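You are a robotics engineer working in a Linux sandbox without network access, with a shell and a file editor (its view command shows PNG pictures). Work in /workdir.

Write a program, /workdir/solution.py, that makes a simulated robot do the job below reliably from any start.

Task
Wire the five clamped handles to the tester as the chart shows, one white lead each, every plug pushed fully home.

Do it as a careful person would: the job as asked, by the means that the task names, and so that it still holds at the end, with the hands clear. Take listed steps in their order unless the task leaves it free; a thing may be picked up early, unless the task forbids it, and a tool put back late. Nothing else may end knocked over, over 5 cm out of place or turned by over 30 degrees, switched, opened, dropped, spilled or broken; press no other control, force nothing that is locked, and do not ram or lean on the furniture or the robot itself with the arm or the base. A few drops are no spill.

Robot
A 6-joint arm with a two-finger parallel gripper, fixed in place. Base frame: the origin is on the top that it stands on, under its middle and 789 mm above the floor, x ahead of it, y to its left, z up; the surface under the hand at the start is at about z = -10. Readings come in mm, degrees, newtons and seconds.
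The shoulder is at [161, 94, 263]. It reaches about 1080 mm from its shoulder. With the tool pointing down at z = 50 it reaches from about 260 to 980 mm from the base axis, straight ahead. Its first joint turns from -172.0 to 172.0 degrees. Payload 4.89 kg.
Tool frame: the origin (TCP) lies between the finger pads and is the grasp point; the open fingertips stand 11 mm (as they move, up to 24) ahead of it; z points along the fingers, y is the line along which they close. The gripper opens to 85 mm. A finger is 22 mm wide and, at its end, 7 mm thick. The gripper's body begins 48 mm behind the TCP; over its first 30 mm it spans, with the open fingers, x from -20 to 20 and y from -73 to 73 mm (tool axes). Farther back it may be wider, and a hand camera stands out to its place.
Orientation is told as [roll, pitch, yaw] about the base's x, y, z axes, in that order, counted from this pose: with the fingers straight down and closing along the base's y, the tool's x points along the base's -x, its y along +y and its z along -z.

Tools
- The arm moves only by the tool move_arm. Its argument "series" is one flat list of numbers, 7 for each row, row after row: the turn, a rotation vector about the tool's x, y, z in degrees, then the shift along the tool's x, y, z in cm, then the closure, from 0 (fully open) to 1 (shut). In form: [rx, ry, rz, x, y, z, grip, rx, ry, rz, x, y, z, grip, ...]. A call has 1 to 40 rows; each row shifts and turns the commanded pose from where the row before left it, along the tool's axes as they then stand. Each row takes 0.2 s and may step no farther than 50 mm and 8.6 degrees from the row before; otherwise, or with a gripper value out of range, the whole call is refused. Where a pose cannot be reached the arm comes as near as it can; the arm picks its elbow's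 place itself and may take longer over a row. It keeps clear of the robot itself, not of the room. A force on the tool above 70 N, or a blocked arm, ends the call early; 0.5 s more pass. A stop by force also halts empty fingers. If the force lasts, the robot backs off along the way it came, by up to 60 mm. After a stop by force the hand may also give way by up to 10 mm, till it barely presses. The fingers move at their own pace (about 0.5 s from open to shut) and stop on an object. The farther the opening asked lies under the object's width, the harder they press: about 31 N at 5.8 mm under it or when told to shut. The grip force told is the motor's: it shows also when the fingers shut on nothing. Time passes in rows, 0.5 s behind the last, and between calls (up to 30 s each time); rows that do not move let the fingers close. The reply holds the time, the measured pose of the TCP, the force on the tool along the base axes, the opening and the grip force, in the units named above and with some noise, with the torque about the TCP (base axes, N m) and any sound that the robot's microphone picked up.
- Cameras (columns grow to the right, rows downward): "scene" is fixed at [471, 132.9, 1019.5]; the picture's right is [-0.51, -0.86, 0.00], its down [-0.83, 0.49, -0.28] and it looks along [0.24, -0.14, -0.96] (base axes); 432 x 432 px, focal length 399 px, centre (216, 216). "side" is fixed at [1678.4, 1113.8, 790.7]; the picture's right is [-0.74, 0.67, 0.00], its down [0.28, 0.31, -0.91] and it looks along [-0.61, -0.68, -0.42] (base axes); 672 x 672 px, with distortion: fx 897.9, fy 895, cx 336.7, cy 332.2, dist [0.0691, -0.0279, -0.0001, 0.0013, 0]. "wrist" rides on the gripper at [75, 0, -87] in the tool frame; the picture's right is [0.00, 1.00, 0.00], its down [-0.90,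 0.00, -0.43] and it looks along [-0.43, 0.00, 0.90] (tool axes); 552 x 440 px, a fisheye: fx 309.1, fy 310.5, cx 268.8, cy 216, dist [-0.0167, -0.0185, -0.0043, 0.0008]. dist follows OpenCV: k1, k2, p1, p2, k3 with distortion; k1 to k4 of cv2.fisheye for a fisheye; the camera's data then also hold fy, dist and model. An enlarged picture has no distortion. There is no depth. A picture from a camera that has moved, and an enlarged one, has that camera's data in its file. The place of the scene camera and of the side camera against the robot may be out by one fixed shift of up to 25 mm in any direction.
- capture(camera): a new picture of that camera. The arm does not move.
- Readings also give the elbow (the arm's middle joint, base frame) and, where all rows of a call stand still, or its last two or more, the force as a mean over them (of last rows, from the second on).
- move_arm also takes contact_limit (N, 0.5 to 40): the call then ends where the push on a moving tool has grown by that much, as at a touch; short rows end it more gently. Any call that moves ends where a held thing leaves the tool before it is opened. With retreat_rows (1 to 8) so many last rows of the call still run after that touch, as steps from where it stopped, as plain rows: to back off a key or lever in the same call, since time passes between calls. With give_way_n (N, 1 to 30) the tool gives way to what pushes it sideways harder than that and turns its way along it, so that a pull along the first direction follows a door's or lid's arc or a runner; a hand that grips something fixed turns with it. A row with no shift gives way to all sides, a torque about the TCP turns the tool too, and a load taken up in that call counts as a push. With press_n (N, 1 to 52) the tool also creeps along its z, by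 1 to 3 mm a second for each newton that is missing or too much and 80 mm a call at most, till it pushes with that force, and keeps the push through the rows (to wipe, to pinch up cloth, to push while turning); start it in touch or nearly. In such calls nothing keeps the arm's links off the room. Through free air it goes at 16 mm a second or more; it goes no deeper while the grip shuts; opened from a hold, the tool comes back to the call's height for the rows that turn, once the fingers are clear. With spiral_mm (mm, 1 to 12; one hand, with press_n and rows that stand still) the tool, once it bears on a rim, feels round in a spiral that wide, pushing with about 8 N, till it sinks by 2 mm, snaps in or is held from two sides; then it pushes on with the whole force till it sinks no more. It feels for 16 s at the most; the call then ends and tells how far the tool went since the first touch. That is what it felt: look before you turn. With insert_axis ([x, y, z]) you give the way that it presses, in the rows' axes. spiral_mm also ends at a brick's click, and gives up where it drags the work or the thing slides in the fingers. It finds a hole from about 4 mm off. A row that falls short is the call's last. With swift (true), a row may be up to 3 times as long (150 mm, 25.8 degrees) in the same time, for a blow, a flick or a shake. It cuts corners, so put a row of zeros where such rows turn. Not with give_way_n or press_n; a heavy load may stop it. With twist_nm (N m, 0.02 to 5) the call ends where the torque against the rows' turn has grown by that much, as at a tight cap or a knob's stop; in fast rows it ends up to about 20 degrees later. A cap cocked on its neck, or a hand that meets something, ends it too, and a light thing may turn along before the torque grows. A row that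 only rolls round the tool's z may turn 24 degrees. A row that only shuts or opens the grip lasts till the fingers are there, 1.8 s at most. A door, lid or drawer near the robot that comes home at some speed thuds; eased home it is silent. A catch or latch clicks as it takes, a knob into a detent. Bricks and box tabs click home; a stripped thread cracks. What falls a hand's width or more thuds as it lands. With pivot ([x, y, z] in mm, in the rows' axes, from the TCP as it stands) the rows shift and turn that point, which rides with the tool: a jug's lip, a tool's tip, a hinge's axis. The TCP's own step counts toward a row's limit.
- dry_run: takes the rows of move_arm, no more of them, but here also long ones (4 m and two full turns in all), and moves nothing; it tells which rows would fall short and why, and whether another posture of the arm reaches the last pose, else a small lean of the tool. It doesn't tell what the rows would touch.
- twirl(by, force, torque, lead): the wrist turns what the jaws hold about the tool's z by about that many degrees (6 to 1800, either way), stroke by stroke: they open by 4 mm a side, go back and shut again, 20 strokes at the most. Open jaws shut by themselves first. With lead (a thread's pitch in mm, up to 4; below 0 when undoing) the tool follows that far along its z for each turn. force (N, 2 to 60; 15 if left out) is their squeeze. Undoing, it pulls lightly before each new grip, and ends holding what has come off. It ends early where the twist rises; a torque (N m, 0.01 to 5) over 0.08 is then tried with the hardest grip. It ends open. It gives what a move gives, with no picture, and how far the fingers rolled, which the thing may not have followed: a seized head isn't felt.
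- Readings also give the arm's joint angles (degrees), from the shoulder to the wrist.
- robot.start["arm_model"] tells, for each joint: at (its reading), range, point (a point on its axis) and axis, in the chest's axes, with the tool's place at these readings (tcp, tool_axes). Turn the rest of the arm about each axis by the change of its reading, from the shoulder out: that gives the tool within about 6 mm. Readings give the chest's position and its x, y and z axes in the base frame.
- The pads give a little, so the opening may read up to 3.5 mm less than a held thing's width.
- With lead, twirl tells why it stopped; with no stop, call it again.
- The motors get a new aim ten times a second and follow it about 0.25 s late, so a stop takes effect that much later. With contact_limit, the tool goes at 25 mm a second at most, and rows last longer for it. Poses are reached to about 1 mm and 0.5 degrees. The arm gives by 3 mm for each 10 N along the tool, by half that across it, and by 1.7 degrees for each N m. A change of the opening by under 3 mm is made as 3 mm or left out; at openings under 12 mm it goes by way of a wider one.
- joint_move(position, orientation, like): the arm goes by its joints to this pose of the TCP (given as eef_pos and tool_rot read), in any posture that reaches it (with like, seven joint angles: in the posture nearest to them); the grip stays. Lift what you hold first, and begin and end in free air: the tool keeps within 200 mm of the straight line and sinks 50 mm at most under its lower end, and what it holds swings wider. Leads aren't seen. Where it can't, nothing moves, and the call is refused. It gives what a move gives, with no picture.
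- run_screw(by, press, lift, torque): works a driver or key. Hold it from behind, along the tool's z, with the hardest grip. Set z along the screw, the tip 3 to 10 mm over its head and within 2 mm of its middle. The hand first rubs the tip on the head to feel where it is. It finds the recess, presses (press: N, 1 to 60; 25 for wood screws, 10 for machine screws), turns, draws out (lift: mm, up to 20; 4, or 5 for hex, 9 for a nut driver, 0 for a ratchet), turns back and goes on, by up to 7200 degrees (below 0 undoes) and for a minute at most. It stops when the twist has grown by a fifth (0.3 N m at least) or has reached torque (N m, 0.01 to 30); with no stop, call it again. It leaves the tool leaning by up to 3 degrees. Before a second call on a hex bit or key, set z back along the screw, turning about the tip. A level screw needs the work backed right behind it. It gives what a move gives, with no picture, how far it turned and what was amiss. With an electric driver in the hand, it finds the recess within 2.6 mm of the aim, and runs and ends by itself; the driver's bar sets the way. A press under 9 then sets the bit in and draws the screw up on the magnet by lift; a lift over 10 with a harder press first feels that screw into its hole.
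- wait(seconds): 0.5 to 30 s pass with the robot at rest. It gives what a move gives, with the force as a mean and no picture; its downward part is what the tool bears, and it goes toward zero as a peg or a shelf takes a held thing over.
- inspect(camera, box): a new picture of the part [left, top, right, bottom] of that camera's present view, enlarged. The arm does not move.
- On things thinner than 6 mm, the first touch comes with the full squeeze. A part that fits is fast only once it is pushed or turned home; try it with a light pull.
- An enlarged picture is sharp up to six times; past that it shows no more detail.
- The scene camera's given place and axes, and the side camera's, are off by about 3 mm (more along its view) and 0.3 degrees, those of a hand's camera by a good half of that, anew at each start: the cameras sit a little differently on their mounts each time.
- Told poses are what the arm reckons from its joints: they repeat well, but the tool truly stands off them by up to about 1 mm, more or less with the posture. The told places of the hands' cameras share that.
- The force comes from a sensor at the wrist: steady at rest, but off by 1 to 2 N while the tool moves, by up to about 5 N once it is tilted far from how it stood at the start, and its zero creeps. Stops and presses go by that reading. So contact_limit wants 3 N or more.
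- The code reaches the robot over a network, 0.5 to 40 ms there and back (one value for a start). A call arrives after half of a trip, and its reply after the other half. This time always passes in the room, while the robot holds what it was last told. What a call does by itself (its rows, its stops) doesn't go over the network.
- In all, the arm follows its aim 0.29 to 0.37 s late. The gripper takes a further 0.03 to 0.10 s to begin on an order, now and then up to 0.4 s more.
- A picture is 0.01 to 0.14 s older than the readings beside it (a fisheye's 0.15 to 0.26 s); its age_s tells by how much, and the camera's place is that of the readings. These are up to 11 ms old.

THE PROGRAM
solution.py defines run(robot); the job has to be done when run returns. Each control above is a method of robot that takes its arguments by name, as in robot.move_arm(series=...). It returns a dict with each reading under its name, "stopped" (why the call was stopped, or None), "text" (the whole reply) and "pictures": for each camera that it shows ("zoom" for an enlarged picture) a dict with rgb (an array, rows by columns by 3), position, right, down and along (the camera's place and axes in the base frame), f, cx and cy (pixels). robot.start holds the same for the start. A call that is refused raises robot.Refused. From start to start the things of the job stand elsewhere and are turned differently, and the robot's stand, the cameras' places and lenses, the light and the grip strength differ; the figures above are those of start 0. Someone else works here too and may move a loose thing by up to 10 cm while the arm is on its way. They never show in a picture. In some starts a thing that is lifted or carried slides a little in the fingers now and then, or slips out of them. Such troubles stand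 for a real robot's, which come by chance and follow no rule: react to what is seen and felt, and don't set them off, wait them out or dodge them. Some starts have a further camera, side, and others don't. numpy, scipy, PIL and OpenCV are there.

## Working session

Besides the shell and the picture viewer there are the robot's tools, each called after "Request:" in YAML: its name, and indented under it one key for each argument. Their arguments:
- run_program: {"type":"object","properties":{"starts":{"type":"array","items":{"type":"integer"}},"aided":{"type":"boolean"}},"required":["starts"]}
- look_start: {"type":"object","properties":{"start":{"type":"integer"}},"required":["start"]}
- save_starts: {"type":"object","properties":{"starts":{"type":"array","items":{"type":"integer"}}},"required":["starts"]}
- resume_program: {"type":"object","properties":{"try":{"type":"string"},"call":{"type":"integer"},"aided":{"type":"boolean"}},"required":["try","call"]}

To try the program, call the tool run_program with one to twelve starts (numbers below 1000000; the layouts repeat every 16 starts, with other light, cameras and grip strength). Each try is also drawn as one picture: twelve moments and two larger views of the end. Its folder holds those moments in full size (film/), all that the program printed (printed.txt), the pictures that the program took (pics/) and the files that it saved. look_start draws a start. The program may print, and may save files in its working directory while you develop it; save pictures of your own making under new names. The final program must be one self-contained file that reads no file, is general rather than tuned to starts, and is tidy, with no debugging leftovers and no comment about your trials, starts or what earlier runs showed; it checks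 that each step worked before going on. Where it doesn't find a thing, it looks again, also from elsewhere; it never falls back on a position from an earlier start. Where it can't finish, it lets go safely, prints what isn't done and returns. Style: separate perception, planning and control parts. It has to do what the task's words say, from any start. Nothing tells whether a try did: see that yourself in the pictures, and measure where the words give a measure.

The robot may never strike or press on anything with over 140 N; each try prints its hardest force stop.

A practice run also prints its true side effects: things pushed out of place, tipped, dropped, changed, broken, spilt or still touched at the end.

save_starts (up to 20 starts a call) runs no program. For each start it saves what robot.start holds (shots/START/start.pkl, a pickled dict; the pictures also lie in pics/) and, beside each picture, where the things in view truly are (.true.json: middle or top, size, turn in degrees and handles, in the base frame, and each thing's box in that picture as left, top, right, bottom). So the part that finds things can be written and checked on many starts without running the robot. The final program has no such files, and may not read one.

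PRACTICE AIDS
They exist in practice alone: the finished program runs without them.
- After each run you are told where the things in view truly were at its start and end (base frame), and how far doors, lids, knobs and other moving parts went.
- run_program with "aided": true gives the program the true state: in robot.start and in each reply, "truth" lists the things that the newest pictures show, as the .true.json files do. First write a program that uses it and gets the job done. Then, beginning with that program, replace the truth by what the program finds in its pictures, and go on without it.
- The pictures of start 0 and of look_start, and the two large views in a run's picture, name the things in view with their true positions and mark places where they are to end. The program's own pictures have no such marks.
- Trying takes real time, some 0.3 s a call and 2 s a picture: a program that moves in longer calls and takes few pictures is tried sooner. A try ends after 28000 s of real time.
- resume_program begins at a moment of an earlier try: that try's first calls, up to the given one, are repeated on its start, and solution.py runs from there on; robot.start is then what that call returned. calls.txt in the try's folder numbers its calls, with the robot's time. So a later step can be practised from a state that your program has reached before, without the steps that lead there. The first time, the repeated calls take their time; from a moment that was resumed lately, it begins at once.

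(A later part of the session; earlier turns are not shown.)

```bash
cd /workdir && cat dev/p5_plan.py dev/p5b_grasp.py
```

```text
class Workspace:
    """Knows what the arm must keep clear of, and finds ways through it."""

    def __init__(self, kinematics, bench):
        self.kinematics, self.bench = kinematics, bench
        self.fixtures = bench.fixtures()
        self.plugs = []
        self.cords = np.zeros((0, 3))

    def distance(self, points):
        """How far points are from the fixed things."""
        return np.min([box.distance(points) for box in self.fixtures + self.plugs], axis=0)

    def add_lead(self, port, handle):
        """Notes a wired lead: its plugs with the stiff ends of its cord, and its likely arch."""
        self.plugs += [Box(Pose(socket, self.bench.R), (-5, -5, 0), (5, 5, 58))
                       for socket in (port, handle)]
        share = np.linspace(0, 1, 9)[:, None]
        arch = np.linspace(port, handle, 9) + (30 + 320 * share * (1 - share)) * UP
        self.cords = np.vstack([self.cords, arch])

    def cord_space(self):
        if not len(self.cords):
            return []
        cords = self.bench.local(self.cords)
        return [Box(self.bench, cords.min(0) - 30, cords.max(0) + 30)]

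    def room(self, poses, opening):
        """For each pose: the room to spare from fixed things, from the robot itself and from
        the joints' ends (under 0: not allowed), and the room from plugged-in cords."""
        places, axes = np.array([q.p for q in poses]), np.array([q.R for q in poses])
        joints, wrist, links = self.kinematics.solve(places, axes)
        low, high = self.kinematics.limits.T
        play = np.minimum(joints - np.maximum(low + 4, [-180, -90, 16, -90, 20, -180]),
                          np.minimum(high - 4, [180, 120, 153, 240, 158, 180]) - joints)
        hand = np.tile(hand_balls(opening), (len(poses), 1, 1))
        hand[..., :3] = places[:, None] + hand[..., :3] @ axes.transpose(0, 2, 1)
        arm = np.concatenate([wrist, links[:, :17]], axis=1)

        def apart(a, b):
            return (norm(a[:, :, None, :3] - b[:, None, :, :3])
                    - a[:, :, None, 3] - b[:, None, :, 3]).min((1, 2))

        fixed = np.min([3 * play.min(1), apart(hand, links) - 15,
                        apart(wrist[:, :5], links[:, 8:]) - 25,
                        (self.distance(hand[..., :3]) - 1.15 * hand[..., 3]).min(1),
                        (self.distance(arm[..., :3]) - arm[..., 3]).min(1) - 8], axis=0)
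        if not len(self.cords):
            return fixed, np.full(len(poses), 500.0)
        cords = np.pad(self.cords, ((0, 0), (0, 1)))[None]
        return fixed, apart(np.concatenate([hand, wrist, links[:, :5]], axis=1), cords)

    def sweep(self, stations, step):
        """Rows through the stations' places. The fingers' direction changes evenly between
        stations, and so does the last joint, which therefore never runs into its ends."""
        def rolls(poses):
            return self.kinematics.solve(np.array([q.p for q in poses]),
                                         np.array([q.R for q in poses]))[0][:, 5]

        rows = []
        for a, b in zip(stations, stations[1:]):
            first, last = rolls([a, b])
            count = int(max(norm(b.p - a.p) / step, norm(a.turn_to(b)) / 8)) + 1
            while True:
                shares = np.arange(1, count + 1) / count
                leg = [Pose(a.p + s * (b.p - a.p),
                            axes_from((1 - s) * a.R[:, 2] + s * b.R[:, 2], [1, 0, 0]))
                       for s in shares]
                wanted = first + shares * (last - first)
                leg = [Pose(q.p, q.R @ turn(UP, miss)) for q, miss in zip(leg, wanted - rolls(leg))]
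                widest = max(norm(q.turn_to(r)) for q, r in zip([a] + leg, leg))
                if widest < 8.4 or count > 150:
                    break
                count = int(count * widest / 8.2) + 1
            rows += leg
        return rows

    def way(self, start, goal, opening, step=45.0):
        """A clear way as rows: straight if it can be, else by a rise. None if there is none."""
        ends = self.room([start, goal], opening)
        if ends[0][1] < 0:
            return None
        best, least = None, np.inf
        heights = [None] + [self.bench.p[2] + z for z in (120, 200, 290, 350, 420)]
        for height, aside in itertools.product(heights, (0, 1, 2)):
            stations = [start, goal]
            if height is not None:
                stations[1:1] = [self.within_reach(q.shifted(UP * (height - q.p[2])), opening)
                                 for q in (start, goal) if q.p[2] < height - 5]
            if aside:
                at = 1 + (height is not None and start.p[2] < height - 5)
                leg = self.sweep(stations[at - 1:at + 1], 45.0)
                middle = leg[len(leg) // 2]
                place = self.bench.local(middle.p)
                place[:2] = np.clip(place[0], -170, 120), (place[1], 130)[aside - 1]
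                stations.insert(at, Pose(self.bench.world(place), axes_from(-UP, middle.R[:, 0])))
            length = sum(norm(a.p - b.p) for a, b in zip(stations, stations[1:]))
            if length >= least:
                continue
            rows = self.sweep(stations, 20.0)
            fixed, cords = self.room(rows, opening)
            if fixed.min() < min(0, ends[0].min() - 1):
                continue
            away = np.array([[norm(q.p - end.p) for end in (start, goal)] for q in rows])
            tight = np.minimum((ends[0] + 0.2 * away).min(1), 18) - fixed
            brush = np.minimum((ends[1] + 0.2 * away).min(1), 35) - cords
            cost = length + 40 * max(tight.max(), 0) + 25 * max(brush.max(), 0)
            if cost < least:
                best, least = stations, cost
        return best and self.sweep(best, step)

    def within_reach(self, pose, opening):
        """The pose, drawn in towards the robot as far as the arm's length demands."""
        inward = -unit(level(pose.p))
        poses = [pose.shifted(inward * by) for by in range(0, 200, 10)]
        joints = self.kinematics.solve(np.array([q.p for q in poses]),
                                       np.array([q.R for q in poses]))[0]
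        return poses[int(np.argmax(joints[:, 2] > 22))]

    def viewpoints(self, points, distance, opening, start, used=()):
        """Tool poses that show the points from above, the best first: those that hide few of
        them, need little turning from the start and differ from the used poses."""
        target = points.mean(0)
        sight = turn([0, 1, 0], -CLEAR_SIGHT)[:, 2]
        poses, costs = [], []
        for tilt, side in [(0, 0), *itertools.product((12, 24, 36), range(0, 360, 45))]:
            lean = turn(self.bench.R @ heading(side), tilt)
            for yaw in range(0, 360, 30):
                axes = lean @ turn(UP, yaw) @ self.bench.R @ TOOL_DOWN @ turn([0, 1, 0], CLEAR_SIGHT)
                poses.append(pose_with(CAMERA_MOUNT.p + distance * sight, target, axes))
                costs.append((tilt / 12) ** 2)
        fixed, cords = self.room(poses, opening)
        screens, ranked = self.fixtures + self.cord_space(), []
        for pose, cost, spare in zip(poses, costs, np.minimum(fixed, cords - 15)):
            if spare < 12:
                continue
            camera = pose.carrying(CAMERA_MOUNT)
            local = camera.local(points)
            hidden = np.any([box.hides(camera.p, points)
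                             for box in screens + hand_screens(pose, opening)], axis=0)
            hidden |= np.any(np.abs(local[:, :2]) > local[:, 2:] * [1.0, 0.72], axis=1)
            alike = sum(max(0, 1 - norm(camera.p - old.world(CAMERA_MOUNT.p)) / (0.4 * distance))
                        for old in used)
            ranked.append((cost + 60 * hidden.mean() + 20 * alike + norm(start.turn_to(pose)) / 60,
                           len(ranked), pose))
        return [pose for *_, pose in sorted(ranked)]


# ---- grasps and routes ---------------------------------------------------------------

OPENING = 26.0
SLANT = 45.0            # a plug is plugged in with the fingers at this angle to its pin
LANE = 110.0            # leads are laid out along this line in front of the tester
HOVER = 12.0            # a pin is brought this close over its socket before it is aimed
HANGING = 430.0         # held this high, a lead hangs free
HEAD_ANGLES = (-55, -75, -40)       # headings under which a lead's first plug is put down
TAIL_ANGLES = (-140, -120, -160)    # and its second
NEAR_HALF = ((-480, -115), (25, 180))
FAR_HALF = ((-25, -150), (434, 180))


def spread(bench, area, count=9):
    """A grid of points over an area of the top."""
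    xs, ys = np.linspace(*area, count).T
    return bench.world([(x, y, PLUG_WIDTH / 2) for x in xs for y in ys])


def open_ground(bench, area):
    """Points of an area where leads can lie."""
    points = spread(bench, area, 12)
    x, y, _ = bench.local(points).T
    return points[(np.abs(x) > 175) | (y > 60)]


def fingers_at(pitch, lean=0.0, opening=OPENING):
    """The tool's pose, in the frame of a lying plug, with the fingers round its body and their
    lowest corner on the top. They point ahead by pitch and sideways by lean."""
    axes = turn([1, 0, 0], lean) @ turn([0, 1, 0], -pitch) @ np.diag([1.0, -1.0, -1.0])
    corners = np.array([(x, y * (opening / 2 + 7), FINGER_TIP) for x in (-11, 11) for y in (-1, 1)])
    grip = np.array([-11 * np.clip(pitch / SLANT, -1, 1), 0.0, FINGER_TIP])
    tool = pose_with(grip, [-6.5 * pitch / SLANT, 0.0, 0.0], axes)
    return tool.shifted(-UP * (tool.world(corners)[:, 2].min() + PLUG_WIDTH / 2))


@dataclass
class Sighting:
    """A plug with the map that shows it, and the other plugs on that map."""
    top: TopMap
    plug: Plug
    others: list

    @classmethod
    def all_on(cls, top):
        plugs = top.plugs()
        return [cls(top, plug, [other for other in plugs if other is not plug]) for plug in plugs]

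    def in_the_way(self, hold, opening, width):
        """Whether another plug, and whether anything at all, lies where the fingers pass as they
        close on a thing that runs along the hold's x."""
        ys = np.linspace(width / 2 + 3, opening / 2 + 7.5, 6)
        points = hold.world([(x, side * y, 0) for x in range(-12, 13, 2) for y in ys
                             for side in (-1, 1)])
        bodies = [np.all(np.abs(plug.local(points)[:, :2]) < (BODY_END + 1.5, 6.5), axis=1).any()
                  for plug in self.others]
        return any(bodies), (self.top.whiteness(points) > 0.6).sum() > 1


@dataclass
class Grasp:
    """A way to take a lead off the top."""
    tool: Pose
    thing: Pose                 # the plug, or the piece of cord
    width: float
    opening: float
    cost: float
    clearance: float = 0.0      # how far above the top the fingers shut
    slanted: bool = False       # whether the plug can be plugged in with it


def roomiest(space, grasps):
    """The cheapest of the grasps for which the arm has room, or None."""
    if not grasps:
        return None
    fixed, cords = space.room([grasp.tool for grasp in grasps], OPENING)
    above = space.room([grasp.tool.shifted(30 * UP) for grasp in grasps], OPENING)[0]
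    for grasp, spare, cord_room in zip(grasps, np.minimum(fixed, above), cords):
        grasp.cost += np.inf if spare < 1 else max(0, 6 - spare) / 2 + max(0, 25 - cord_room) / 10
    best = min(grasps, key=lambda grasp: grasp.cost)
    return best if best.cost < np.inf else None


def slanted_grasps(sighting):
    """Grasps of a plug's body from behind, which leave its front free."""
    plug, grasps = sighting.plug, []
    for opening in (OPENING, 20):
        if any(sighting.in_the_way(plug.shifted(-6 * plug.R[:, 0]), opening, PLUG_WIDTH)):
            continue
        for pitch, lean in itertools.product(range(10, 56, 5), (0, 7, -7)):
            miss = abs(pitch - plug.tilt - SLANT)
            if miss < 17:
                tool = plug.carrying(fingers_at(pitch, lean, opening))
                front = plug.resting().local(tool.world([11, 0, FINGER_TIP]))[0]
                grasps.append(Grasp(
                    tool.shifted((8 - front) * plug.R[:, 0]), plug.resting(), PLUG_WIDTH, opening,
                    miss / 10 + abs(lean) / 4 + (OPENING - opening) / 6, slanted=True))
    return grasps


def grasps_from_above(hold, thing, width, opening, cost, clearance=0.0):
    return [Grasp(Pose(hold.p, hold.R @ turn(UP, flip)).carrying(fingers_at(pitch, lean, opening)),
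                  thing, width, opening, cost + (lean / 9) ** 2 + (pitch / 25) ** 2 + flip / 90
                  + abs(lean) * max(opening - 20, 0) / 84, clearance * (abs(lean) < 14))
            for flip in (0, 180) for pitch in (0, 15, -15, 30, -30, 45)
            for lean in (0, 7, -7, 14, -14, 21, -21) if abs(lean) < 2 * width - 2]


def body_grasps(sighting):
    """Grasps of a plug's body for moving it; over a cord beside it the fingers stay higher."""
    plug, grasps = sighting.plug, []
    for along, (opening, cost) in itertools.product((0, -8, 8), ((OPENING, 0), (20, 0.5), (17, 3))):
        hold = plug.shifted(plug.R[:, 0] * along)
        blocked, cluttered = sighting.in_the_way(hold, opening, PLUG_WIDTH)
        if not blocked:
            grasps += grasps_from_above(hold, plug.resting(), PLUG_WIDTH, opening,
                                        cost + abs(along) / 7 + 2 * cluttered,
                                        CORD_WIDTH * cluttered)
    return grasps


def thin_grasps(sighting):
    """Grasps of a plug's pin, or of its cord close behind it."""
    plug, cord, grasps = sighting.plug, sighting.plug.cord, []
    holds = [(plug.shifted(plug.R[:, 0] * (BODY_END + 13.5)), plug, PIN_WIDTH, 6)]
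    for i in range(3, min(len(cord) - 2, 60), 3):
        piece = Pose(cord[i], axes_from(UP, cord[i - 2] - cord[i + 2]))
        holds.append((piece, piece, CORD_WIDTH, 5 + i / 4))
    for (hold, thing, width, cost), opening in itertools.product(holds, (18, 13)):
        if not any(sighting.in_the_way(hold, opening, width)):
            grasps += grasps_from_above(hold, thing, width, opening, cost + (18 - opening) / 5)
    return grasps


def best_grasp(space, sighting):
    """The best grasp for which there is room, or None."""
    grasps = (roomiest(space, kind(sighting)) for kind in (slanted_grasps, body_grasps, thin_grasps))
    return next(filter(None, grasps), None)


def next_lead(space, sightings, tried):
    """The sighting to fetch next, or None. Leads in the lane come first, then those nearer to
    the robot; the plug should be easy to grasp, and not at a place that was tried in vain."""
    best, least = None, np.inf
    for sighting in sightings:
        grasp, plug = best_grasp(space, sighting), sighting.plug
        if grasp:
            ends = space.bench.local([end.p for end in (plug, plug.partner) if end])
            in_lane = np.abs(ends[:, 0]).min() < 150
            cost = ((-700 if in_lane else space.bench.local(plug.cord)[:, 0].mean()) / 8
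                    + grasp.cost + 2 * (not grasp.slanted) + norm(ends[0, :2] - [0, LANE]) / 100
                    + 6 * sum(norm(plug.p - place) < 15 for place in tried) ** 2)
            if cost < least:
                best, least = sighting, cost
    return best


class Routes:
    """Plans where a held plug goes. Stations are (x, y, z, heading, dip) of the plug in bench
    coordinates; at a dip of 90 the pin points down and the hand is on the heading's side."""

    def __init__(self, space, held):
        self.space, self.bench, self.held = space, space.bench, held
        self.droop = 90 - angle_between(held.R[:, 0], UP)       # the dip under an upright hand

    def tool(self, x, y, z, angle, dip=0.0):
        plug = Pose(np.array([x, y, z], float), turn(UP, angle) @ turn([0, 1, 0], dip))
        return self.bench.carrying(plug).carrying(self.held.inverse())

    def best(self, start, options, step=30.0):
        """The rows of the roomiest of several lists of tool poses, the earlier preferred."""
        best, most = None, -np.inf
        for rank, stations in enumerate(options):
            if self.space.room(stations, PLUG_WIDTH)[0].min() < 0:
                continue
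            rows = self.space.sweep([start] + stations, step)
            fixed, cords = self.space.room(rows, PLUG_WIDTH)
            merit = (np.minimum(fixed, 20).mean() + min(fixed.min(), 8)
                     + np.minimum(cords, 30).mean() / 2 - rank / 4)
            if fixed.min() >= 0 and merit > most:
                best, most = rows, merit
        return best

    def aloft(self, start):
        """Draws a lead out and up until it hangs over the lane."""
        x = np.clip(self.bench.local(start.p)[0], -240, 210)
        outward = np.cross(level(start.p), UP)
        upright = axes_from(-UP, start.R[:, 0])
        return self.best(start, [
            [Pose(self.bench.world([x, LANE + 5, 150]), upright),
             Pose(self.bench.world([x, LANE - 15, HANGING + 20]), turn(outward, lean) @ upright)]
            for lean in (0, 15, 30, 45)])

    def lay_tail(self, start, x, y, side):
        """Sets the tail of a hanging lead down at this place and draws it along the lane, with
        the pin towards the front edge (side 1) or the tester (side -1). The plug is turned that
        way while the lead still hangs, so that the cord is not twisted."""
        def stations(angle):
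            u, v, _ = [x, y, 0] + 55 * heading(angle)
            end = LANE + 10 + 15 * side
            return [self.tool(*station, self.droop) for station in (
                (u, v, HANGING, angle), (u, v, 350, angle), (x + 130, (v + end) / 2, 295, angle),
                (x + 230, end, 190, 70 * side))]

        return self.best(start, [stations(side * angle) for angle in (40, 55, 70)])

    def to_lane(self, start, x, angles):
        """Takes a plug to a place in the lane, low over the top."""
        return self.best(start, [[self.tool(x, LANE + out, 30, angle)]
                                 for angle in angles for out in (7, 15, -3)])

    def to_port(self, start, port):
        """Comes to the port along the row, so that the cord trails clear of it."""
        x, y, z = self.bench.local(port) + (PIN_END + HOVER) * UP
        return self.best(start, [
            [self.tool(x - 45, 70, 190, angle, self.droop), self.tool(x - 45, 5, 140, angle, 80),
             self.tool(x - 30, y, z + 5, angle, 90), self.tool(x, y, z, angle, 90)]
            for angle in (80, 90, 70, 100)])

    def to_handle(self, start, port, handle):
        """Up in front of the wired leads, over them, and to the handle from behind."""
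        x, y, z = self.bench.local(handle) + (PIN_END + HOVER) * UP
        origin = self.bench.local(port)[0]
        options = []
        for angle, height in itertools.product((-90, -80, -100, -70, -60), (290, 320)):
            back_x, back_y, _ = [x, y, 0] + 20 * heading(angle)
            options.append([self.tool(origin - 60, 80, 200, -100),
                            self.tool((origin + x) / 2, -10, 330, angle, 45),
                            self.tool(back_x, back_y, height, angle, 90),
                            self.tool(back_x, back_y, z + 5, angle, 90),
                            self.tool(x, y, z, angle, 90)])
        return self.best(start, options)


def way_out(tool, held):
    """Rows that take the open fingers off a seated plug and out from under its cord."""
    outward = unit(level(tool.carrying(held).R[:, 2]))
    return [tool.shifted(by * outward + 0.5 * by * UP) for by in (8, 20, 40, 65)]


def other_leads(plug, plugs):
    """The plugs that do not belong to this one's lead, as far as that can be told."""
    others = [other for other in plugs if other not in (plug, plug.partner)]
    ends = [other for other in others if not other.partner and other.cord_length()
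            + norm(other.cord[-1] - plug.cord[-1]) + plug.cord_length() < 440]
    return [other for other in others if plug.partner or ends != [other]]


def lane_places(bench, port, plugs):
    """Where along the lane the tail and the head of a port's lead go, clear of other leads."""
    clutter = np.vstack([np.zeros((0, 3))] + [[plug.p, *plug.cord] for plug in plugs])
    x, y, _ = bench.local(clutter).T
    x = x[(y > 55) & (np.abs(x) > 165)]
    low, high = max(x[x < 0], default=-400.0), min(x[x >= 0], default=250.0)
    head = min(max(bench.local(port)[0] + 70, low + 350), high - 50, 150)
    return float(np.clip(max(head - 290, low + 70), -340, -100)), float(max(head, -60))
```

```bash
cd /workdir && cat dev/p6_ctl.py dev/dbg.py
```

```text
# ======================================================================================
# Control
# ======================================================================================

FULL_OPENING = 85.0
HARDEST_PUSH = 50.0
HARDEST_TUG = 10.0      # a carried lead that holds back with this force is caught
# The steps of plugging in: the force, and the angle by which the plug is rocked.
PUSHES = [(32, 0)] * 11 + [(force, rock) for force in (32, 41, HARDEST_PUSH)
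                           for rock in (0, 0, 3, 6, 9, 5, 0, -3, -6, -9, -5, 0)]


class Setback(Exception):
    """A step did not work as planned."""


class Arm:
    """Moves the tool and keeps track of the commanded pose, from which all rows count."""

    def __init__(self, robot):
        self.robot = robot
        self.seated = 0                 # how many plugs are home, by their snaps and pops
        self.note(robot.start)
        self.aim = self.pose
        self.trail = [self.aim]         # the poses passed since the jaws last moved
        self.opening = min(self.gap, FULL_OPENING)
        self.width = PLUG_WIDTH         # of what the jaws last shut on

    def note(self, reply):
        tilt = Rotation.from_euler("xyz", reply["tool_rot"], degrees=True).as_matrix()
        self.pose = Pose(np.array(reply["eef_pos"], float), tilt @ TOOL_DOWN)
        self.force = np.array(reply["force"], float)
        self.gap = reply["finger_gap"]
        sounds = "".join(line for line in reply["text"].splitlines() if line.startswith("heard"))
        self.seated += sounds.count("snap") - sounds.count("pop")

    def follow(self, poses, still=0, **options):
        """Goes through the poses, one row each; returns why it stopped, or None."""
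        poses = list(poses)
        poses += [poses[-1] if poses else self.aim] * still
        closure = 1 - self.opening / FULL_OPENING
        for first in range(0, len(poses), 40):
            series, last = [], self.aim
            for pose in poses[first:first + 40]:
                series += [*last.turn_to(pose), *(last.local(pose.p) / 10), closure]
                last = pose
            reply = self.robot.move_arm(series=np.round(series, 5).tolist(), **options)
            self.note(reply)
            stopped = "out of reach" if "out of reach" in reply["text"] else reply["stopped"]
            passed = [self.aim] + poses[first:first + 40]
            if stopped:
                off = [norm(q.p - self.pose.p) + norm(q.turn_to(self.pose)) for q in passed]
                passed = passed[:np.argmin(off)] + [self.pose]
            self.trail += passed[:-1]
            self.aim = passed[-1]
            if stopped:
                return stopped
        return None

    def travel(self, rows, still=0, **options):
        """Follows planned rows through free air, where any stop is a setback."""
        if not rows:
            raise Setback("there is no clear way for the arm")
        stopped = self.follow(rows, still, **options)
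        if stopped:
            raise Setback(f"the arm was stopped: {stopped}")
        if still >= 2:
            self.aim = self.pose

    def carry(self, rows, still=0, **options):
        self.travel(rows, still, **options)
        if not self.holds():
            raise Setback("the lead slipped in the fingers")

    def go(self, space, goal):
        self.travel(space.way(self.aim, goal, self.gap), still=2)

    def line(self, goal, step=40.0):
        return between(self.aim, goal, step, 8.0)

    def shift(self, by, step=40.0, **options):
        self.travel(self.line(self.aim.shifted(by), step), **options)

    def settle(self, goal, tolerance=0.5):
        """Goes to a pose nearby and takes out what the joints' friction leaves over."""
        for _ in range(3):
            self.travel(self.line(goal, 15.0), still=2)
            if norm(self.pose.p - goal.p) < tolerance:
                return

    def feel(self, by, force=4.0):
        """Creeps on until it touches something; returns whether it did."""
        return self.follow(self.line(self.aim.shifted(by), 1.5), contact_limit=force) is not None

    def give(self, force):
        """How far the arm yields to a force."""
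        along = self.pose.R[:, 2]
        return 0.15 * (force + along * (along @ force))

    def probe(self, axis, rest):
        """Feels for a hole along an axis of the tool; rest is the force's reading in free air."""
        if not self.follow([], still=2, press_n=9, spiral_mm=6, insert_axis=axis.tolist()):
            self.aim = self.pose.shifted(-self.give(self.force - rest))

    def bear(self, aim, way, rest, limit):
        """Takes one step from this aim towards bearing along the way with the limit, and with no
        force sideways. Returns the load."""
        force = self.force - rest
        wanted = min(max(-force @ way, 6) + 11, limit)
        self.follow(between(self.aim, aim.shifted(self.give(force + wanted * way)), 2, 2), still=1)
        return (rest - self.force) @ way

    def relax(self):
        self.follow(self.line(self.pose, 5), still=1)

    def set_jaws(self, opening):
        self.opening = opening
        self.follow([], still=1)
        self.trail = [self.aim]

    def way_back(self):
        """Rows that retrace the trail to just above where the jaws closed."""
        rows = [self.aim]
        start = next((i for i, q in enumerate(self.trail) if norm(q.p - self.trail[0].p) > 8), 0)
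        for pose in reversed(self.trail[start:]):
            if norm(pose.p - rows[-1].p) + norm(pose.turn_to(rows[-1])) > 4:
                rows += between(rows[-1], pose, 45.0, 8.5)
        return rows

    def shut_on(self, width):
        opening, self.width = self.opening, width
        self.set_jaws(0)
        if not self.holds():
            self.set_jaws(opening)
            raise Setback("the fingers did not close on the lead alone")

    def holds(self):
        """Whether the jaws are shut on a thing of the right width, be it across its corners."""
        return self.opening == 0 and self.width - 3 < self.gap < 1.45 * self.width


class HandCamera:
    """Takes enlarged pictures with the camera on the hand."""

    def __init__(self, robot, arm):
        self.robot, self.arm = robot, arm
        self.lens = View(robot.start["pictures"]["wrist"])
        self.correction = ORIGIN

    def view_of(self, points):
        pixels = self.lens.pixels_of(self.arm.pose.carrying(CAMERA_MOUNT).local(points))
        pixels = np.clip(pixels, 0, self.lens.size)
        half = np.clip(np.ptp(pixels, axis=0) / 2 + 4, 46, self.lens.size / 2)
        middle = np.clip((pixels.min(0) + pixels.max(0)) / 2, half, self.lens.size - half)
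        box = [int(edge) for edge in (*(middle - half), *(middle + half))]
        return View(self.robot.inspect(camera="wrist", box=box)["pictures"]["zoom"], self.correction)

    def close_up(self, plug, ahead=26):
        return self.view_of(plug.world([(x, y, 0) for x in (-16, ahead) for y in (-12, 12)]))

    def map_of(self, space, area, cell=1.0):
        (left, back), (right, front) = area
        edges = np.linspace(left, right, int(np.ceil((right - left) / 260)) + 1)
        views = [self.view_of(spread(space.bench, ((a, back), (b, front))))
                 for a, b in zip(edges, edges[1:])]
        screens = (space.fixtures + space.bench.standing_plugs()
                   + hand_screens(self.arm.pose, self.arm.gap))
        return TopMap(views, space.bench, area, cell, screens)

    def sight_near(self, space, place, within):
        """Looks closely at the plug that should lie at a place."""
        middle = space.bench.local(place)[:2]
        top = self.map_of(space, (middle - 45 - within, middle + 45 + within), 0.4)
        sighting = min(Sighting.all_on(top), key=lambda s: norm(s.plug.p - place), default=None)
        if sighting is None or norm(sighting.plug.p - place) > within:
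            raise Setback("a plug does not lie where it was expected")
        sighting.plug.tilt = nose_up(self.close_up(sighting.plug), sighting.plug)
        return sighting




# ------------------------------------------------------------------ development harness
import pickle, time, builtins, functools, sys
np.set_printoptions(precision=1, suppress=True, linewidth=200)
def print(*a):
    if str(a[0]).startswith(('Not done',)): builtins.print(*a)
    with open('log.txt', 'a') as f: builtins.print(*a, file=f)
SKIP = ('t', 'eef_pos', 'tool_rot', 'force', 'moment', 'finger_gap', 'grip_force', 'joint angles', 'elbow', 'mean force', 'stops so far', 'hardest press of base, trunk or arm so far', 'chest position', 'chest axes', "joints allow a turn about the tool's z of")
class Spy:
    me = None; job = None
    def __init__(s, r):
        s.r = r; s.start = r.start; s.Refused = r.Refused; s.n = 0; s.last = r.start; s.t0 = time.time(); s.tag = ''; s.truth = r.start.get('truth'); Spy.me = s; s.cams = {}
        pickle.dump(r.start, open('start.pkl', 'wb'))
    def __getattr__(s, name):
        f = getattr(s.r, name)
        def g(**kw):
            rep = f(**kw); s.n += 1
            if rep.get('truth') is not None: s.truth = rep['truth']
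            if name in ('inspect', 'capture'):
                pic = dict(list(rep['pictures'].values())[0]); pic['rgb'] = np.array(pic['rgb']); pic['truth'] = rep.get('truth'); pic['kw'] = kw
                pic['reading'] = {k: s.last.get(k) for k in ('eef_pos', 'tool_rot', 'finger_gap', 'joint angles', 't')}
                fr = sys._getframe(1)
                while fr.f_code.co_name in ('view_of', 'map_of', 'map_round', 'sight_near', 'close_up', '<listcomp>', 'side', 'w', 'watch'): fr = fr.f_back
                s.file = 's%03d_%s_%s.pkl' % (s.n, kw['camera'], fr.f_code.co_name); pickle.dump(pic, open(s.file, 'wb'))
            elif 'eef_pos' in rep:
                s.last = rep; B = Spy.job and Spy.job.bench or ORIGIN
                extra = [l.split('; the commanded')[0].replace('the force on the tool changed by as much as was asked', 'touch') for l in rep['text'].split('\n') if l.split(':')[0] not in SKIP]
                print('      #%d t%.1f r%.0f n%d' % (s.n, rep['t'], time.time() - s.t0, len(kw.get('series', [])) // 7), kw.get('contact_limit', ''), B.local(rep['eef_pos']), 'F', np.array(rep['force']) @ B.R, 'g', rep['finger_gap'], 'J6', rep['joint angles'][-1], *extra)
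            return rep
        return g
    def plugs(s): return [t for t in s.truth or [] if t['name'] == 'white plug']
    def side(s, P, half, cam='side'):
        if cam not in s.cams:
            try: s.cams[cam] = View(s.start['pictures'].get(cam) or s.capture(camera=cam)['pictures'][cam])
            except Exception: s.cams[cam] = None
        v = s.cams[cam]
        if v is None: return
        half = min(half * v.focal[0] / norm(v.pose.p - P), v.size.min() / 2); u, w = np.clip(v.project(P), half, v.size - half)
        return s.inspect(camera=cam, box=[int(u - half), int(w - half), int(u + half), int(w + half)])
def show(x):
    B = Spy.job and Spy.job.bench or ORIGIN
    if isinstance(x, Plug): return 'P(%.0f,%.0f h%.0f c%d%s)' % (*B.local(x.p)[:2], np.degrees(np.arctan2(*(x.R[:, 0] @ B.R)[1::-1])), 0 if x.cord is None else 3 * len(x.cord), '+' if x.partner else '')
    if isinstance(x, Grasp): return '%s(%.0f,%.0f h%.0f z%s w%d o%d c%d cost%.1f)' % ('SLANT' if x.slanted else 'move', *B.local(x.thing.p)[:2], np.degrees(np.arctan2(*(x.thing.R[:, 0] @ B.R)[1::-1])), x.tool.R[:, 2] @ B.R, x.width, x.opening, x.clearance, x.cost)
    if isinstance(x, Pose): return 'Pose(%s %.1f)' % (x.p, angle_between(x.R[:, 0], UP))
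    if isinstance(x, Sighting): return show(x.plug)
    if isinstance(x, (list, tuple)): return '[%d]' % len(x) if len(x) > 12 else '(' + ' '.join(show(y) for y in x) + ')'
    if isinstance(x, (float, np.floating)): return '%.2f' % x
    if isinstance(x, (np.ndarray, int, str, bool, np.bool_, np.integer, type(None))): return str(x)
    return '.'
DEPTH = [0]
def watch(owner, name, after=None, enter=False, quiet=False):
    f = owner[name] if isinstance(owner, dict) else getattr(owner, name)
    def w(*a, **k):
        pad = ' ' * DEPTH[0]
        if enter: print(pad + '>' + name, '@%d' % Spy.me.n)
        DEPTH[0] += 1; t = time.process_time()
        try: r = f(*a, **k)
        except Setback as e:
            if not hasattr(e, 'told'): e.told = 1; print(pad + '!!SETBACK', name, '@%d' % Spy.me.n, e); overview()
            raise
        finally: DEPTH[0] -= 1
        print(pad + ('><' if quiet else '<') + name, '@%d' % Spy.me.n, '' if r is None and after else show(r), (after and after(a, r)) or '', 'cpu%.1f' % (time.process_time() - t) if time.process_time() - t > 1 and not enter else '')
        return r
    if isinstance(owner, dict): owner[name] = w
    else: setattr(owner, name, w)
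def overview(*_):
    if Spy.job and PICTURES:
        Spy.me.side(Spy.job.bench.world([0, 0, 130]), 330); Spy.me.side(Spy.job.bench.world([0, 0, 80]), 330, 'scene')
def true_plug(a, r):
    plug = a[1]; pickle.dump((plug.p, plug.R, r), open(Spy.me.file + '.arg', 'wb'))
    T = Spy.me.plugs()
    if T: t = min(T, key=lambda t: norm(plug.p - t['centre'])); return 'TRUE %s tilt %s' % (plug.local(t['centre']), t.get('tilt'))
def keep(a, r):
    c = a[0].camera.correction; pickle.dump((r[1], r[2], c.p, c.R), open('rig.pkl', 'wb'))
    return '%s %s' % (r[0].bench.local(r[2])[:, 0], c.p)
PICTURES = True
for n in ('nose_up', 'plug_advance'): watch(globals(), n, true_plug)
watch(globals(), 'next_lead')
watch(Surveyor, 'survey', keep)
for n in ('look_over', 'find_free_end'): watch(Job, n)
for n in ('pick', 'put_down', 'find_socket', 'regrip', 'unplug', 'let_go'): watch(Hand, n, quiet=True)
watch(Hand, 'close_on', lambda a, r: show(a[1]) + ' ' + show(a[0].held))
watch(Hand, 'push_home', lambda a, r: 'seated %d tip %s' % (a[0].arm.seated, -a[0].arm.pose.carrying(a[0].held).shifted(-PIN_END * UP).local(a[1])))
watch(Job, 'lay_out', lambda a, r: 'x%.0f side %d tail %s' % (a[1], a[2], a[0].bench.local(a[0].tail)[:2]), True)
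for n in ('wire', 'connect_port', 'connect_handle', 'pick_loose_lead'): watch(Job, n, enter=True, quiet=True)
watch(Hand, 'plug_in', overview, True, quiet=True)
watch(Job, 'withdraw', overview)
_init = Job.__init__
def init(self, *a): Spy.job = self; _init(self, *a)
Job.__init__ = init
_run = run
def run(robot): _run(Spy(robot))
```

```bash
cd /workdir && cat dev/p2_rig.py dev/p4_kin.py; grep -h leant runs/022_*/log.txt | cut -c1-330 | head
```

```text
# ---- the rig -------------------------------------------------------------------------

PORT_HEIGHT = 50.0
HANDLE_HEIGHT = 182.0


class Bench(Pose):
    """Bench coordinates: the origin is on the top under the middle port, x runs along the
    ports away from the robot, y from the handles towards the bench's front edge."""

    @classmethod
    def under(cls, ports):
        middle = np.mean(ports, axis=0)
        along = unit(level(ports[0] - ports[-1]))
        return cls(middle - PORT_HEIGHT * UP, axes_from(UP, along * np.sign(along @ middle)))

    def chart(self):
        """The chart's frame: the middle of its lower edge, with y out of its face."""
        return self.carrying(Pose(np.array([-303.0, -115.0, 25.0]), turn([1, 0, 0], 12)))

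    def fixtures(self):
        """What is fixed round the tester."""
        return [Box(self, (-900, -900, -60), (440, 170, 0)),         # top
                Box(self, (-155, -22, 0), (155, 52, 50)),            # tester
                Box(self, (-173, -4, 0), (173, 34, 6)),              # its flanges
                Box(self, (-155, -126, 0), (155, -78, 47)),          # clamp
                Box(self, (-173, -134, 0), (173, -68, 6)),           # its flanges
                Box(self, (-136, -118, 0), (136, -86, 181)),         # handles
                Box(self.chart(), (-127, -8, -25), (127, 2, 254)),
                Box(self, (-232, -150, 0), (-200, -88, 6)),          # the chart's feet
                Box(self, (-406, -150, 0), (-374, -88, 6)),
                Box(self, (-900, -500, 0), (440, -150, 18)),         # conveyor
                Box(self, (300, -177, 0), (335, -148, 45)),          # its light barrier
                Box(self, (370, -500, 0), (440, -150, 60)),          # its end stop
                Box(self, (-690, -260, 0), (-590, -150, 1500)),      # mast beside the robot
                Box(ORIGIN, (-155, -320, 50), (155, 132, 95)),       # robot's plate
                Box(ORIGIN, (-110, -110, 0), (110, 110, 50))]        # and its foot

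    def standing_plugs(self):
        """Where the plugs stand that are plugged in."""
        return [Box(self, (-130, y - 8, z), (130, y + 8, z + 30))
                for y, z in ((0, PORT_HEIGHT), (-102, HANDLE_HEIGHT))]


@dataclass
class Survey:
    """The sockets, each row from left to right as read from the front, the handles' colours
    and the correction of the hand camera's mounting."""
    ports: np.ndarray
    handles: np.ndarray
    colours: np.ndarray
    correction: Pose


def survey_sockets(spots, bench):
    """Fits a Survey to the spots of several views; None if they do not settle it."""
    sightings = []
    for groups in (match_spots([s for s in spots if s.on_white], 9.0, bench.p[2] + PORT_HEIGHT),
                   match_spots([s for s in spots if s.on_colour], 3.0, bench.p[2] + HANDLE_HEIGHT)):
        sightings += sorted(groups[:5], key=lambda group: -bench.local(triangulate(group))[0])
    if len(sightings) < 10:
        return None

    def unpack(x):
        turned = Rotation.from_rotvec(x[3:6], degrees=True).as_matrix()
        return Pose(x[:3], turned), x[6:].reshape(-1, 3)

    def misses(x):
        correction, sockets = unpack(x)
        pixels = [s.view.pixels_of(s.view.told.carrying(correction).local(socket)) - s.pixel
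                  for socket, group in zip(sockets, sightings) for s in group]
        return np.concatenate([np.ravel(pixels) / 0.4, x[:3] / 2.0, x[3:6] / 0.2])

    guess = np.ravel([triangulate(group) for group in sightings])
    fit = least_squares(misses, np.concatenate([np.zeros(6), guess]), loss="soft_l1")
    correction, sockets = unpack(fit.x)
    crooked = max(norm(row - np.linspace(row[0], row[-1], 5)).max() for row in np.split(sockets, 2))
    if np.median(np.abs(fit.fun)) > 1.5 or crooked > 6:
        return None
    colours = [np.median([s.surround for s in group], axis=0) for group in sightings[5:]]
    return Survey(sockets[:5], sockets[5:], np.array(colours), correction)


def chart_colours(view, bench):
    """The colours of the chart's five swatches from port 1 down, or None."""
    x, z = np.meshgrid(np.arange(-170, 171), np.arange(290, -30, -1))
    face = view.colours(bench.chart().world(np.stack([x, 0 * x, z], axis=-1))).astype(float)
    paper = np.percentile(face[70:250, 80:260].reshape(-1, 3), 70, axis=0)
    face = cv2.GaussianBlur(face, (0, 0), 0.7) * 200 / np.maximum(paper, 1)
    white = (saturation(face) < 0.2) & (face.min(-1) > 130)
    patches, count = ndimage.label(ndimage.binary_opening(
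        (saturation(face) > 0.25) & (face.max(-1) > 70), np.ones((9, 9))))
    swatches = []
    for i in range(1, count + 1):
        patch = patches == i
        border = ndimage.maximum_filter(patch, 13) & ~ndimage.maximum_filter(patch, 5)
        if 400 < patch.sum() < 2500 and white[border].mean() > 0.6:
            swatches.append((x[patch].mean(), np.median(face[patch], axis=0) * paper / 200))
    if len(swatches) != 5 or np.ptp([across for across, _ in swatches]) > 30:
        return None
    return np.array([colour for _, colour in swatches])


def pair_by_colour(swatches, handles):
    """For each swatch, the number of the handle of its hue."""
    def hues(colours):
        return cv2.cvtColor(np.float32([colours]), cv2.COLOR_RGB2HSV)[0, :, 0]

    apart = (hues(swatches)[:, None] - hues(handles) + 180) % 360 - 180
    return linear_sum_assignment(apart ** 2)[1]


# ======================================================================================
# Planning
# ======================================================================================

FINGER_TIP = 23.5
CAMERA_MOUNT = Pose(np.array([75.0, 0.0, -87.0]), axes_from([-0.4294, 0, 0.9031], [0, 1, 0]))
CLEAR_SIGHT = 7.0       # the middle of the camera's free view leans so far towards the fingers


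def hand_balls(opening):
    """Balls (x, y, z, radius; tool axes) that cover the hand, but for the fingers' ends."""
    half = opening / 2
    back = np.interp(opening, [25, 55, 85], [0, 3, 12])
    pairs = [(x, half + 6, z - back, 8) for x in (-5, 5) for z in (4, -8)]
    pairs += [(0, half + 8, -26 - back, 16), (0, half + 22, -34 - back, 14),
              (0, half / 2 + 38, -53 - back, 15), (0, half / 4 + 52, -73 - back, 15)]
    middle = [(0, 0, -76, 28), (0, 0, -102, 40), (0, 0, -130, 42), (0, 0, -160, 42),
              (0, 0, -190, 44), (-40, 0, -106, 25), (82, 0, -103, 20), (55, 0, -120, 14)]
    return np.array(pairs + [(x, -y, z, r) for x, y, z, r in pairs] + middle, float)


def hand_screens(tool, opening):
    """Boxes round what the hand's camera sees of the hand itself."""
    half = opening / 2
    parts = [((-12, half, -20), (12, half + 8, FINGER_TIP)),
             ((-20, half, -80), (20, half + 20, -12)), ((-20, half, -80), (20, 73, -30)),
             ((-20, 0, -80), (20, half, -48))]
    return [Box(tool, low, high) for low, high in parts] + [
        Box(tool, (low[0], -high[1], low[2]), (high[0], -low[1], high[2])) for low, high in parts]


def looking(eye, target, down):
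    """The tool's pose that aims its camera from the eye at the target."""
    along = unit(target - eye)
    return Pose(eye, axes_from(along, np.cross(down, along))).carrying(CAMERA_MOUNT.inverse())


class Kinematics:
    """The arm's geometry, in the elbow-up posture that it starts in."""

    def __init__(self, reading):
        model = reading["arm_model"]
        point, axis = np.array(model["point"]), np.array(model["axis"])
        self.root = point[0] + reading["chest position"]
        sides = (point - point[0]) @ axis[1]
        flat = point - np.outer(sides, axis[1])
        self.upper_side, self.fore_side, self.wrist_side = sides[[1, 3, 6]]
        self.upper, self.fore = norm(flat[3] - flat[1]), norm(flat[4] - flat[3])
        self.neck = abs((point[6] - point[5]) @ axis[5])
        self.hand = abs((model["tcp"] - point[5]) @ axis[6])
        self.limits = np.delete(np.array(model["range"]), 2, axis=0)

    def solve(self, places, axes):
        """For many tool poses: joint angles, and balls round the wrist and the long links."""
        x_tool, y_tool, z_tool = axes.transpose(2, 0, 1)
        wrist = places - self.hand * z_tool
        x, y, _ = (wrist - self.root).T
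        swing = np.arctan2(y, x) - np.arcsin(np.minimum(self.wrist_side / np.hypot(x, y), 1))
        out = np.column_stack([np.cos(swing), np.sin(swing), 0 * swing])
        left = np.column_stack([-np.sin(swing), np.cos(swing), 0 * swing])
        pitch = np.arctan2(-(z_tool * out).sum(1), -z_tool[:, 2])
        neck = out * np.cos(pitch)[:, None] - np.outer(np.sin(pitch), UP)
        corner = wrist - self.neck * neck
        far, high = ((corner - self.root) * out).sum(1), corner[:, 2] - self.root[2]
        bend = np.arccos(np.clip((far ** 2 + high ** 2 - self.upper ** 2 - self.fore ** 2)
                                 / (2 * self.upper * self.fore), -1, 1))
        lift = np.arctan2(far, high) - np.arctan2(self.fore * np.sin(bend),
                                                  self.upper + self.fore * np.cos(bend))
        joints = np.degrees(np.column_stack([
            swing, lift, bend, lift + bend - pitch,
            np.arccos(np.clip((z_tool * left).sum(1), -1, 1)),
            np.arctan2((y_tool * neck).sum(1), -(x_tool * neck).sum(1))]))
        elbow = self.root + self.upper * (out * np.sin(lift)[:, None] + np.outer(np.cos(lift), UP))
        fore_end = corner - (self.wrist_side - self.fore_side) * left
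        shoulder = self.root + self.upper_side * left

        def chain(*links):
            return np.concatenate([
                np.pad(np.linspace(a, b, count, axis=1), ((0, 0), (0, 0), (0, 1)),
                       constant_values=radius) for a, b, count, radius in links], axis=1)

        wrist_balls = chain((wrist + 25 * z_tool, wrist - 25 * z_tool, 2, 46),
                            (wrist - 40 * neck, corner - 25 * neck, 3, 46),
                            (corner - 45 * left, fore_end - 25 * left, 4, 46))
        link_balls = chain((fore_end + 60 * unit(elbow - fore_end), elbow, 8, 46),
                           (shoulder, elbow + self.upper_side * left, 9, 56),
                           (self.root + 0 * left, shoulder + 15 * left, 4, 70),
                           (self.root + 0 * left, self.root + 0 * left - 140 * UP, 3, 76))
        return joints, wrist_balls, link_balls


      #271 t522.6 r694 n3  [260.3   9.4  42.1] F [ 0.1 -1.3 -0.2] g 26.0 J6 12.2 the forearm leant on something, up to 7 N
      #272 t523.5 r696 n1  [260.6   8.1  38.6] F [-0.2 -0.9 -0.3] g 26.0 J6 12.6 the forearm leant on something, up to 11 N
      #273 t526.9 r704 n14 4.0 [265.3   8.8  30.6] F [-0.6 -0.9 -0.5] g 26.0 J6 12.6 the forearm leant on something, up to 58 N
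      #274 t527.8 r706 n1 4.0 [265.3   8.8  30.5] F [-0.3 -0.6 -0.5] g 26.0 J6 12.6 the forearm leant on something, up to 59 N
      #275 t528.7 r709 n1  [260.2   8.3  31. ] F [-0.1 -1.  -0.9] g 26.0 J6 12.6 the forearm leant on something, up to 59 N
      #276 t529.7 r711 n1  [260.2   8.4  31.2] F [ 0.  -0.8 -1.1] g 12.1 J6 12.6 the forearm leant on something, up to 10 N
      #277 t530.8 r714 n2  [259.9   8.   54.6] F [-0.2 -0.9 -1.4] g 12.1 J6 12.6 the forearm leant on something, up to 8 N
      #605 t1163.5 r1674 n5  [358.8  18.   47.2] F [0.3 0.2 0.5] g 19.6 J6 104.2 the forearm leant on something, up to 33 N
      #606 t1164.4 r1676 n1  [359.   20.2  46.7] F [0.2 0.2 0.2] g 19.6 J6 104.0 the forearm leant on something, up to 54 N
      #607 t1168.8 r1687 n14 4.0 [367.2   1.9  50.2] F [ 0.1  0.5 -0.2] g 19.6 J6 103.2 the forearm leant on something, up to 94 N stopped in row 14: the arm was blocked (forearm on something outside)
```

```bash
cd /workdir && cat dev/data.py; cat /tmp/t13.py; cat /tmp/t10.py; cat /tmp/f1.py; cat /tmp/n4.py
```

```text
import sys,time,os; sys.path.insert(0,'/workdir/dev')
from benches import *
def survey_of(d, fresh=False):
    f=d+'/survey2.pkl'
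    if fresh or not os.path.exists(f):
        v=View(pickle.load(open(d+'/start.pkl','rb'))['pictures']['scene']); B=Bench.under(v.at_height(port_row(v),40))
        spots=[s for g in sorted(glob.glob(d+'/s*_rig.pkl')) for s in round_spots(View(pickle.load(open(g,'rb'))))]
        pickle.dump(survey_sockets(spots,B),open(f,'wb'))
    return pickle.load(open(f,'rb'))
def tool_of(p):
    r=p['reading']; return Pose(np.array(r['eef_pos']), Rotation.from_euler('xyz',r['tool_rot'],degrees=True).as_matrix()@TOOL_DOWN)
def draw(M, plugs):
    im=cv2.cvtColor((M.white*255).astype(np.uint8),cv2.COLOR_GRAY2BGR); im[~M.seen]=(70,30,30)
    px=lambda P: np.int32(np.round(M.frame.local(P)[...,:2]/M.cell))
    for i,p in enumerate(plugs):
        c=[(0,0,255),(0,200,0),(255,100,0),(0,200,255),(255,0,255),(255,255,0)][i%6]
        cv2.polylines(im,[px(p.world([[12,6,0],[21,0,0],[12,-6,0],[-12,-6,0],[-12,6,0]]))],True,c)
        cv2.polylines(im,[px(p.cord)],False,c)
        cv2.putText(im,'%d>%s %d'%(i,plugs.index(p.partner) if p.partner else '-',3*len(p.cord)),tuple(int(a) for a in px(p.world([30,0,0]))-[20,0]),0,0.33,c)
    return im
def tile(ims,cols,out='/workdir/v/a.png'):
    H=max(i.shape[0] for i in ims); W=max(i.shape[1] for i in ims)
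    ims=[np.pad(i,((0,H-i.shape[0]+2),(0,W-i.shape[1]+2),(0,0)),constant_values=90) for i in ims]
    while len(ims)%cols: ims.append(0*ims[0])
    cv2.imwrite(out,np.vstack([np.hstack(ims[i:i+cols]) for i in range(0,len(ims),cols)]))
def rig_of(d):
    ports,handles,p,R=pickle.load(open(d+'/rig.pkl','rb')); return Bench.under(ports),ports,handles,Pose(p,R)
def pic_of(d,n): return pickle.load(open(glob.glob(d+'/s%03d_*.pkl'%n)[0],'rb'))
def map_at(d,ns,area,cell):
    B,_,_,c=rig_of(d); ps=[pic_of(d,n) for n in ns]
    return TopMap([View(p,c) for p in ps],B,area,cell,B.fixtures()+hand_screens(tool_of(ps[0]),ps[0]['reading']['finger_gap']))
def desc(B,x): return '(%s %.0f c%d%s)' % (B.local(x.p)[:2].round(1), np.degrees(np.arctan2(*(x.R[:, 0] @ B.R)[1::-1])), 3 * len(x.cord), '+' if x.partner else '')
import sys; sys.path.insert(0,'/workdir/dev')
from data import *
class Free(Sighting):
    def in_the_way(s,*a): return False, False
def held_of(g):
    held, flat = g.tool.inverse().carrying(g.thing), np.array([1.0, 0.0, 1.0])
    return Pose(held.p * flat, axes_from(held.R[:, 2] * flat, held.R[:, 0] * flat))
def hd(B,R,q,ax=0): v=q.carrying(R.held).R[:,ax]@B.R; return np.degrees(np.arctan2(v[1],v[0]))
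for k in map(int, sys.argv[1:]):
    d=f'/workdir/runs/009_start{k}'; S=survey_of(d); B=Bench.under(S.ports); W=Workspace(Kinematics(load(k-16)),B); out=[]
    H=S.handles[[1,3,0,4,2]]
    for port,handle in zip(S.ports,H):
        u=B.local(port)[0]; o=''
        tail,head=lane_places(B,port,[])
        for pitch in (30,45,55):
            q=B.carrying(Pose(np.array([head,117,6.]),turn(UP,-55))); tool=q.carrying(fingers_at(pitch))
            R=Routes(W,tool.inverse().carrying(q))
            a=R.aloft(tool.shifted(25*UP)); b=a and R.lay_tail(a[-1],max(tail,u-210),LANE,1); c=b and R.to_port(b[-1],port)
            e=b and R.to_lane(b[-1],min(u+110,140),LANE-5,(25,40,-55))
            o+='%s/%s/%s '%('%.0f'%min(hd(B,R,x)%360 for x in b) if b else '-' if a else 'A', '%.0f(%.0f)'%(hd(B,R,c[-1],2),W.room(c,12)[1].min()) if c else '-', '%.0f'%hd(B,R,e[-1]) if e else '-')
        W.add_lead(port,handle); out.append(o)
    print(k,'| '.join(out))
import sys; sys.path.insert(0,'/workdir/dev')
from data import *
class Free(Sighting):
    def in_the_way(s,*a): return False, False
for k in map(int, sys.argv[1:]):
    d=f'/workdir/runs/009_start{k}'; S=survey_of(d); B=Bench.under(S.ports); W=Workspace(Kinematics(load(k-16)),B); out=[]
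    H=S.handles[[1,3,0,4,2]]
    for port,handle in zip(S.ports,H):
        u=B.local(port)[0]; o=''
        for x,angs,fn in ((min(u+70,150),(-75,-55,-35,-15),lambda R,s:R.to_port(s,port)),(u-170,(-120,-150,180,150),lambda R,s:R.to_handle(s,port,handle))):
            for a in angs:
                q=B.carrying(Pose(np.array([x,117,6.]),turn(UP,a))); g=roomiest(W,slanted_grasps(Free(None,Plug(q.p,q.R),[])))
                if not g: o+='x'; continue
                held, flat = g.tool.inverse().carrying(g.thing), np.array([1.0, 0.0, 1.0])
                R=Routes(W,Pose(held.p * flat, axes_from(held.R[:, 2] * flat, held.R[:, 0] * flat)))
                o+=str(int(round(R.droop/5))%10) if fn(R,g.tool.shifted(25*UP)) else '-'
            o+=' '
        W.add_lead(port,handle); out.append(o)
    print(k,'| '.join(out))
import sys; sys.path.insert(0,'/workdir/dev')
from data import *
import lib
rows=[]
for f in sorted(glob.glob('/workdir/runs/0[12][62]_start*/*.arg')):
    if 'plug_in' in f or '012_' in f: continue
    d=os.path.dirname(f); n=int(os.path.basename(f)[1:].split('_')[0]); B,_,_,c=rig_of(d); p,R,res=pickle.load(open(f,'rb'))
    v=View(pickle.load(open(f[:-4],'rb')),c); mid=B.local(p)[:2]
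    M=map_at(d,[n-1],(mid-50,mid+50),0.4); body=Plug(p,R); v=View(pic_of(d,n-1),c)
    def vals(image, xs, ys):
        ends = body.world([[(way * x, y, 0) for x in xs for y in ys] for way in (-1, 1)])
        return M.sample(image, ends).mean(1), M.sample(M.seen, ends).mean(1)
    full = M.sample(M.bright, body.world([(x, 0, 0) for x in range(-8, 9)])).mean()
    a,sa=vals(M.bright,range(15,21),range(-3,4)); b,sb=vals(M.white,range(23,28),(-1,0,1)); a=a/full
    rel=a+0.5*(1-sa); cord=b+0.5*(1-sb)
    im=face_on(v,body,np.arange(-36,36,0.33),np.arange(-14,14,0.33),0)[:,:,::-1].astype(np.uint8).copy()
    rows.append((d[-11:-8]+d[-2:]+'/%d'%n,rel,cord,sa,sb,im))
pickle.dump(rows,open('/tmp/f1.pkl','wb'))
print(len(rows)); rows.sort(key=lambda r:min(r[1][0]-r[1][1]+0.2*(r[2][0]-r[2][1]), r[1][0]-r[1][1]+0.8*(r[2][0]-r[2][1])-0.2)); ims=[]
for n,rel,cord,sa,sb,im in rows[:18]:
    print(n,rel.round(2),cord.round(2),sa.round(1),sb.round(1)); cv2.putText(im,n,(3,12),0,0.4,(0,255,255)); ims.append(im)
tile(ims,6)
A=np.array([np.r_[r[1],r[2]] for r in rows if r[3].min()>0.99 and r[4].min()>0.99]); print(len(A), np.percentile(A,[2,20,50,80,98],axis=0).round(2))
import sys; sys.path.insert(0,'/tmp')
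from n1 import *
for name,v,plug,t,res,pic,B in samples(sys.argv[1:]):
    tl=t['tilt']-90; e=nose_up(v,plug)
    if abs(e-tl)>3: print(name,'%.1f (was %.1f) true %d'%(e,res,tl),'cam',plug.local(v.pose.p).round())
```

```bash
cd /workdir && grep -ho "the [a-z ]* leant on [a-z ]*, up to [0-9]* N" runs/*/log.txt | sort | uniq -c | sort -k1,1nr | head -30; cat dev/ed.py; cat /tmp/n1.py | head -30
```

```text
      4 the forearm leant on something, up to 10 N
      2 the forearm leant on something, up to 11 N
      2 the forearm leant on something, up to 33 N
      2 the forearm leant on something, up to 59 N
      1 the forearm leant on something, up to 27 N
      1 the forearm leant on something, up to 37 N
      1 the forearm leant on something, up to 41 N
      1 the forearm leant on something, up to 5 N
      1 the forearm leant on something, up to 54 N
      1 the forearm leant on something, up to 56 N
      1 the forearm leant on something, up to 58 N
      1 the forearm leant on something, up to 66 N
      1 the forearm leant on something, up to 7 N
      1 the forearm leant on something, up to 78 N
      1 the forearm leant on something, up to 8 N
      1 the forearm leant on something, up to 9 N
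      1 the forearm leant on something, up to 90 N
      1 the forearm leant on something, up to 94 N
def sub(path, a, b, new):
    path = '/workdir/dev/' + path
    s = open(path).read(); i = s.index(a); j = s.index(b, i) if b else len(s)
    open(path, 'w').write(s[:i] + new + s[j:])
def rep(path, a, b):
    path = '/workdir/dev/' + path
    s = open(path).read(); assert s.count(a) == 1, (a, s.count(a)); open(path, 'w').write(s.replace(a, b))
import sys; sys.path.insert(0,'/workdir/dev')
from data import *
def samples(runs=('016',)):
    out=[]
    for r in runs:
      for f in sorted(glob.glob(f'/workdir/runs/{r}_start*/*.arg')):
        if 'plug_in' in f: continue
        d=os.path.dirname(f); B,_,_,c=rig_of(d); pic=pickle.load(open(f[:-4],'rb')); p,R,res=pickle.load(open(f,'rb'))
        T=[t for t in pic['truth'] or [] if t['name']=='white plug']
        if not T: continue
        t=min(T,key=lambda t:norm(p-t['centre']))
        out.append((f[14:-4].replace('_wrist','').replace('_start','/')[:-4],View(pic,c),Plug(p,R),t,res,pic,B))
    return out
if __name__=='__main__':
    S=samples(); print(len(S), S[0][3]); ims=[]
    for name,v,plug,t,res,pic,B in S:
        tl=t.get('tilt',0)
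        if tl>3 or abs(res)>3:
            print(name,'est %.1f'%res,'true',tl,plug.local(t['centre']).round(1))
            im=cv2.resize(pic['rgb'][:,:,::-1],(260,260)).copy(); cv2.putText(im,'%s %.0f/%d'%(name[4:11],res,tl),(3,14),0,0.5,(0,255,255)); ims.append(im)
    tile(ims,6)
```

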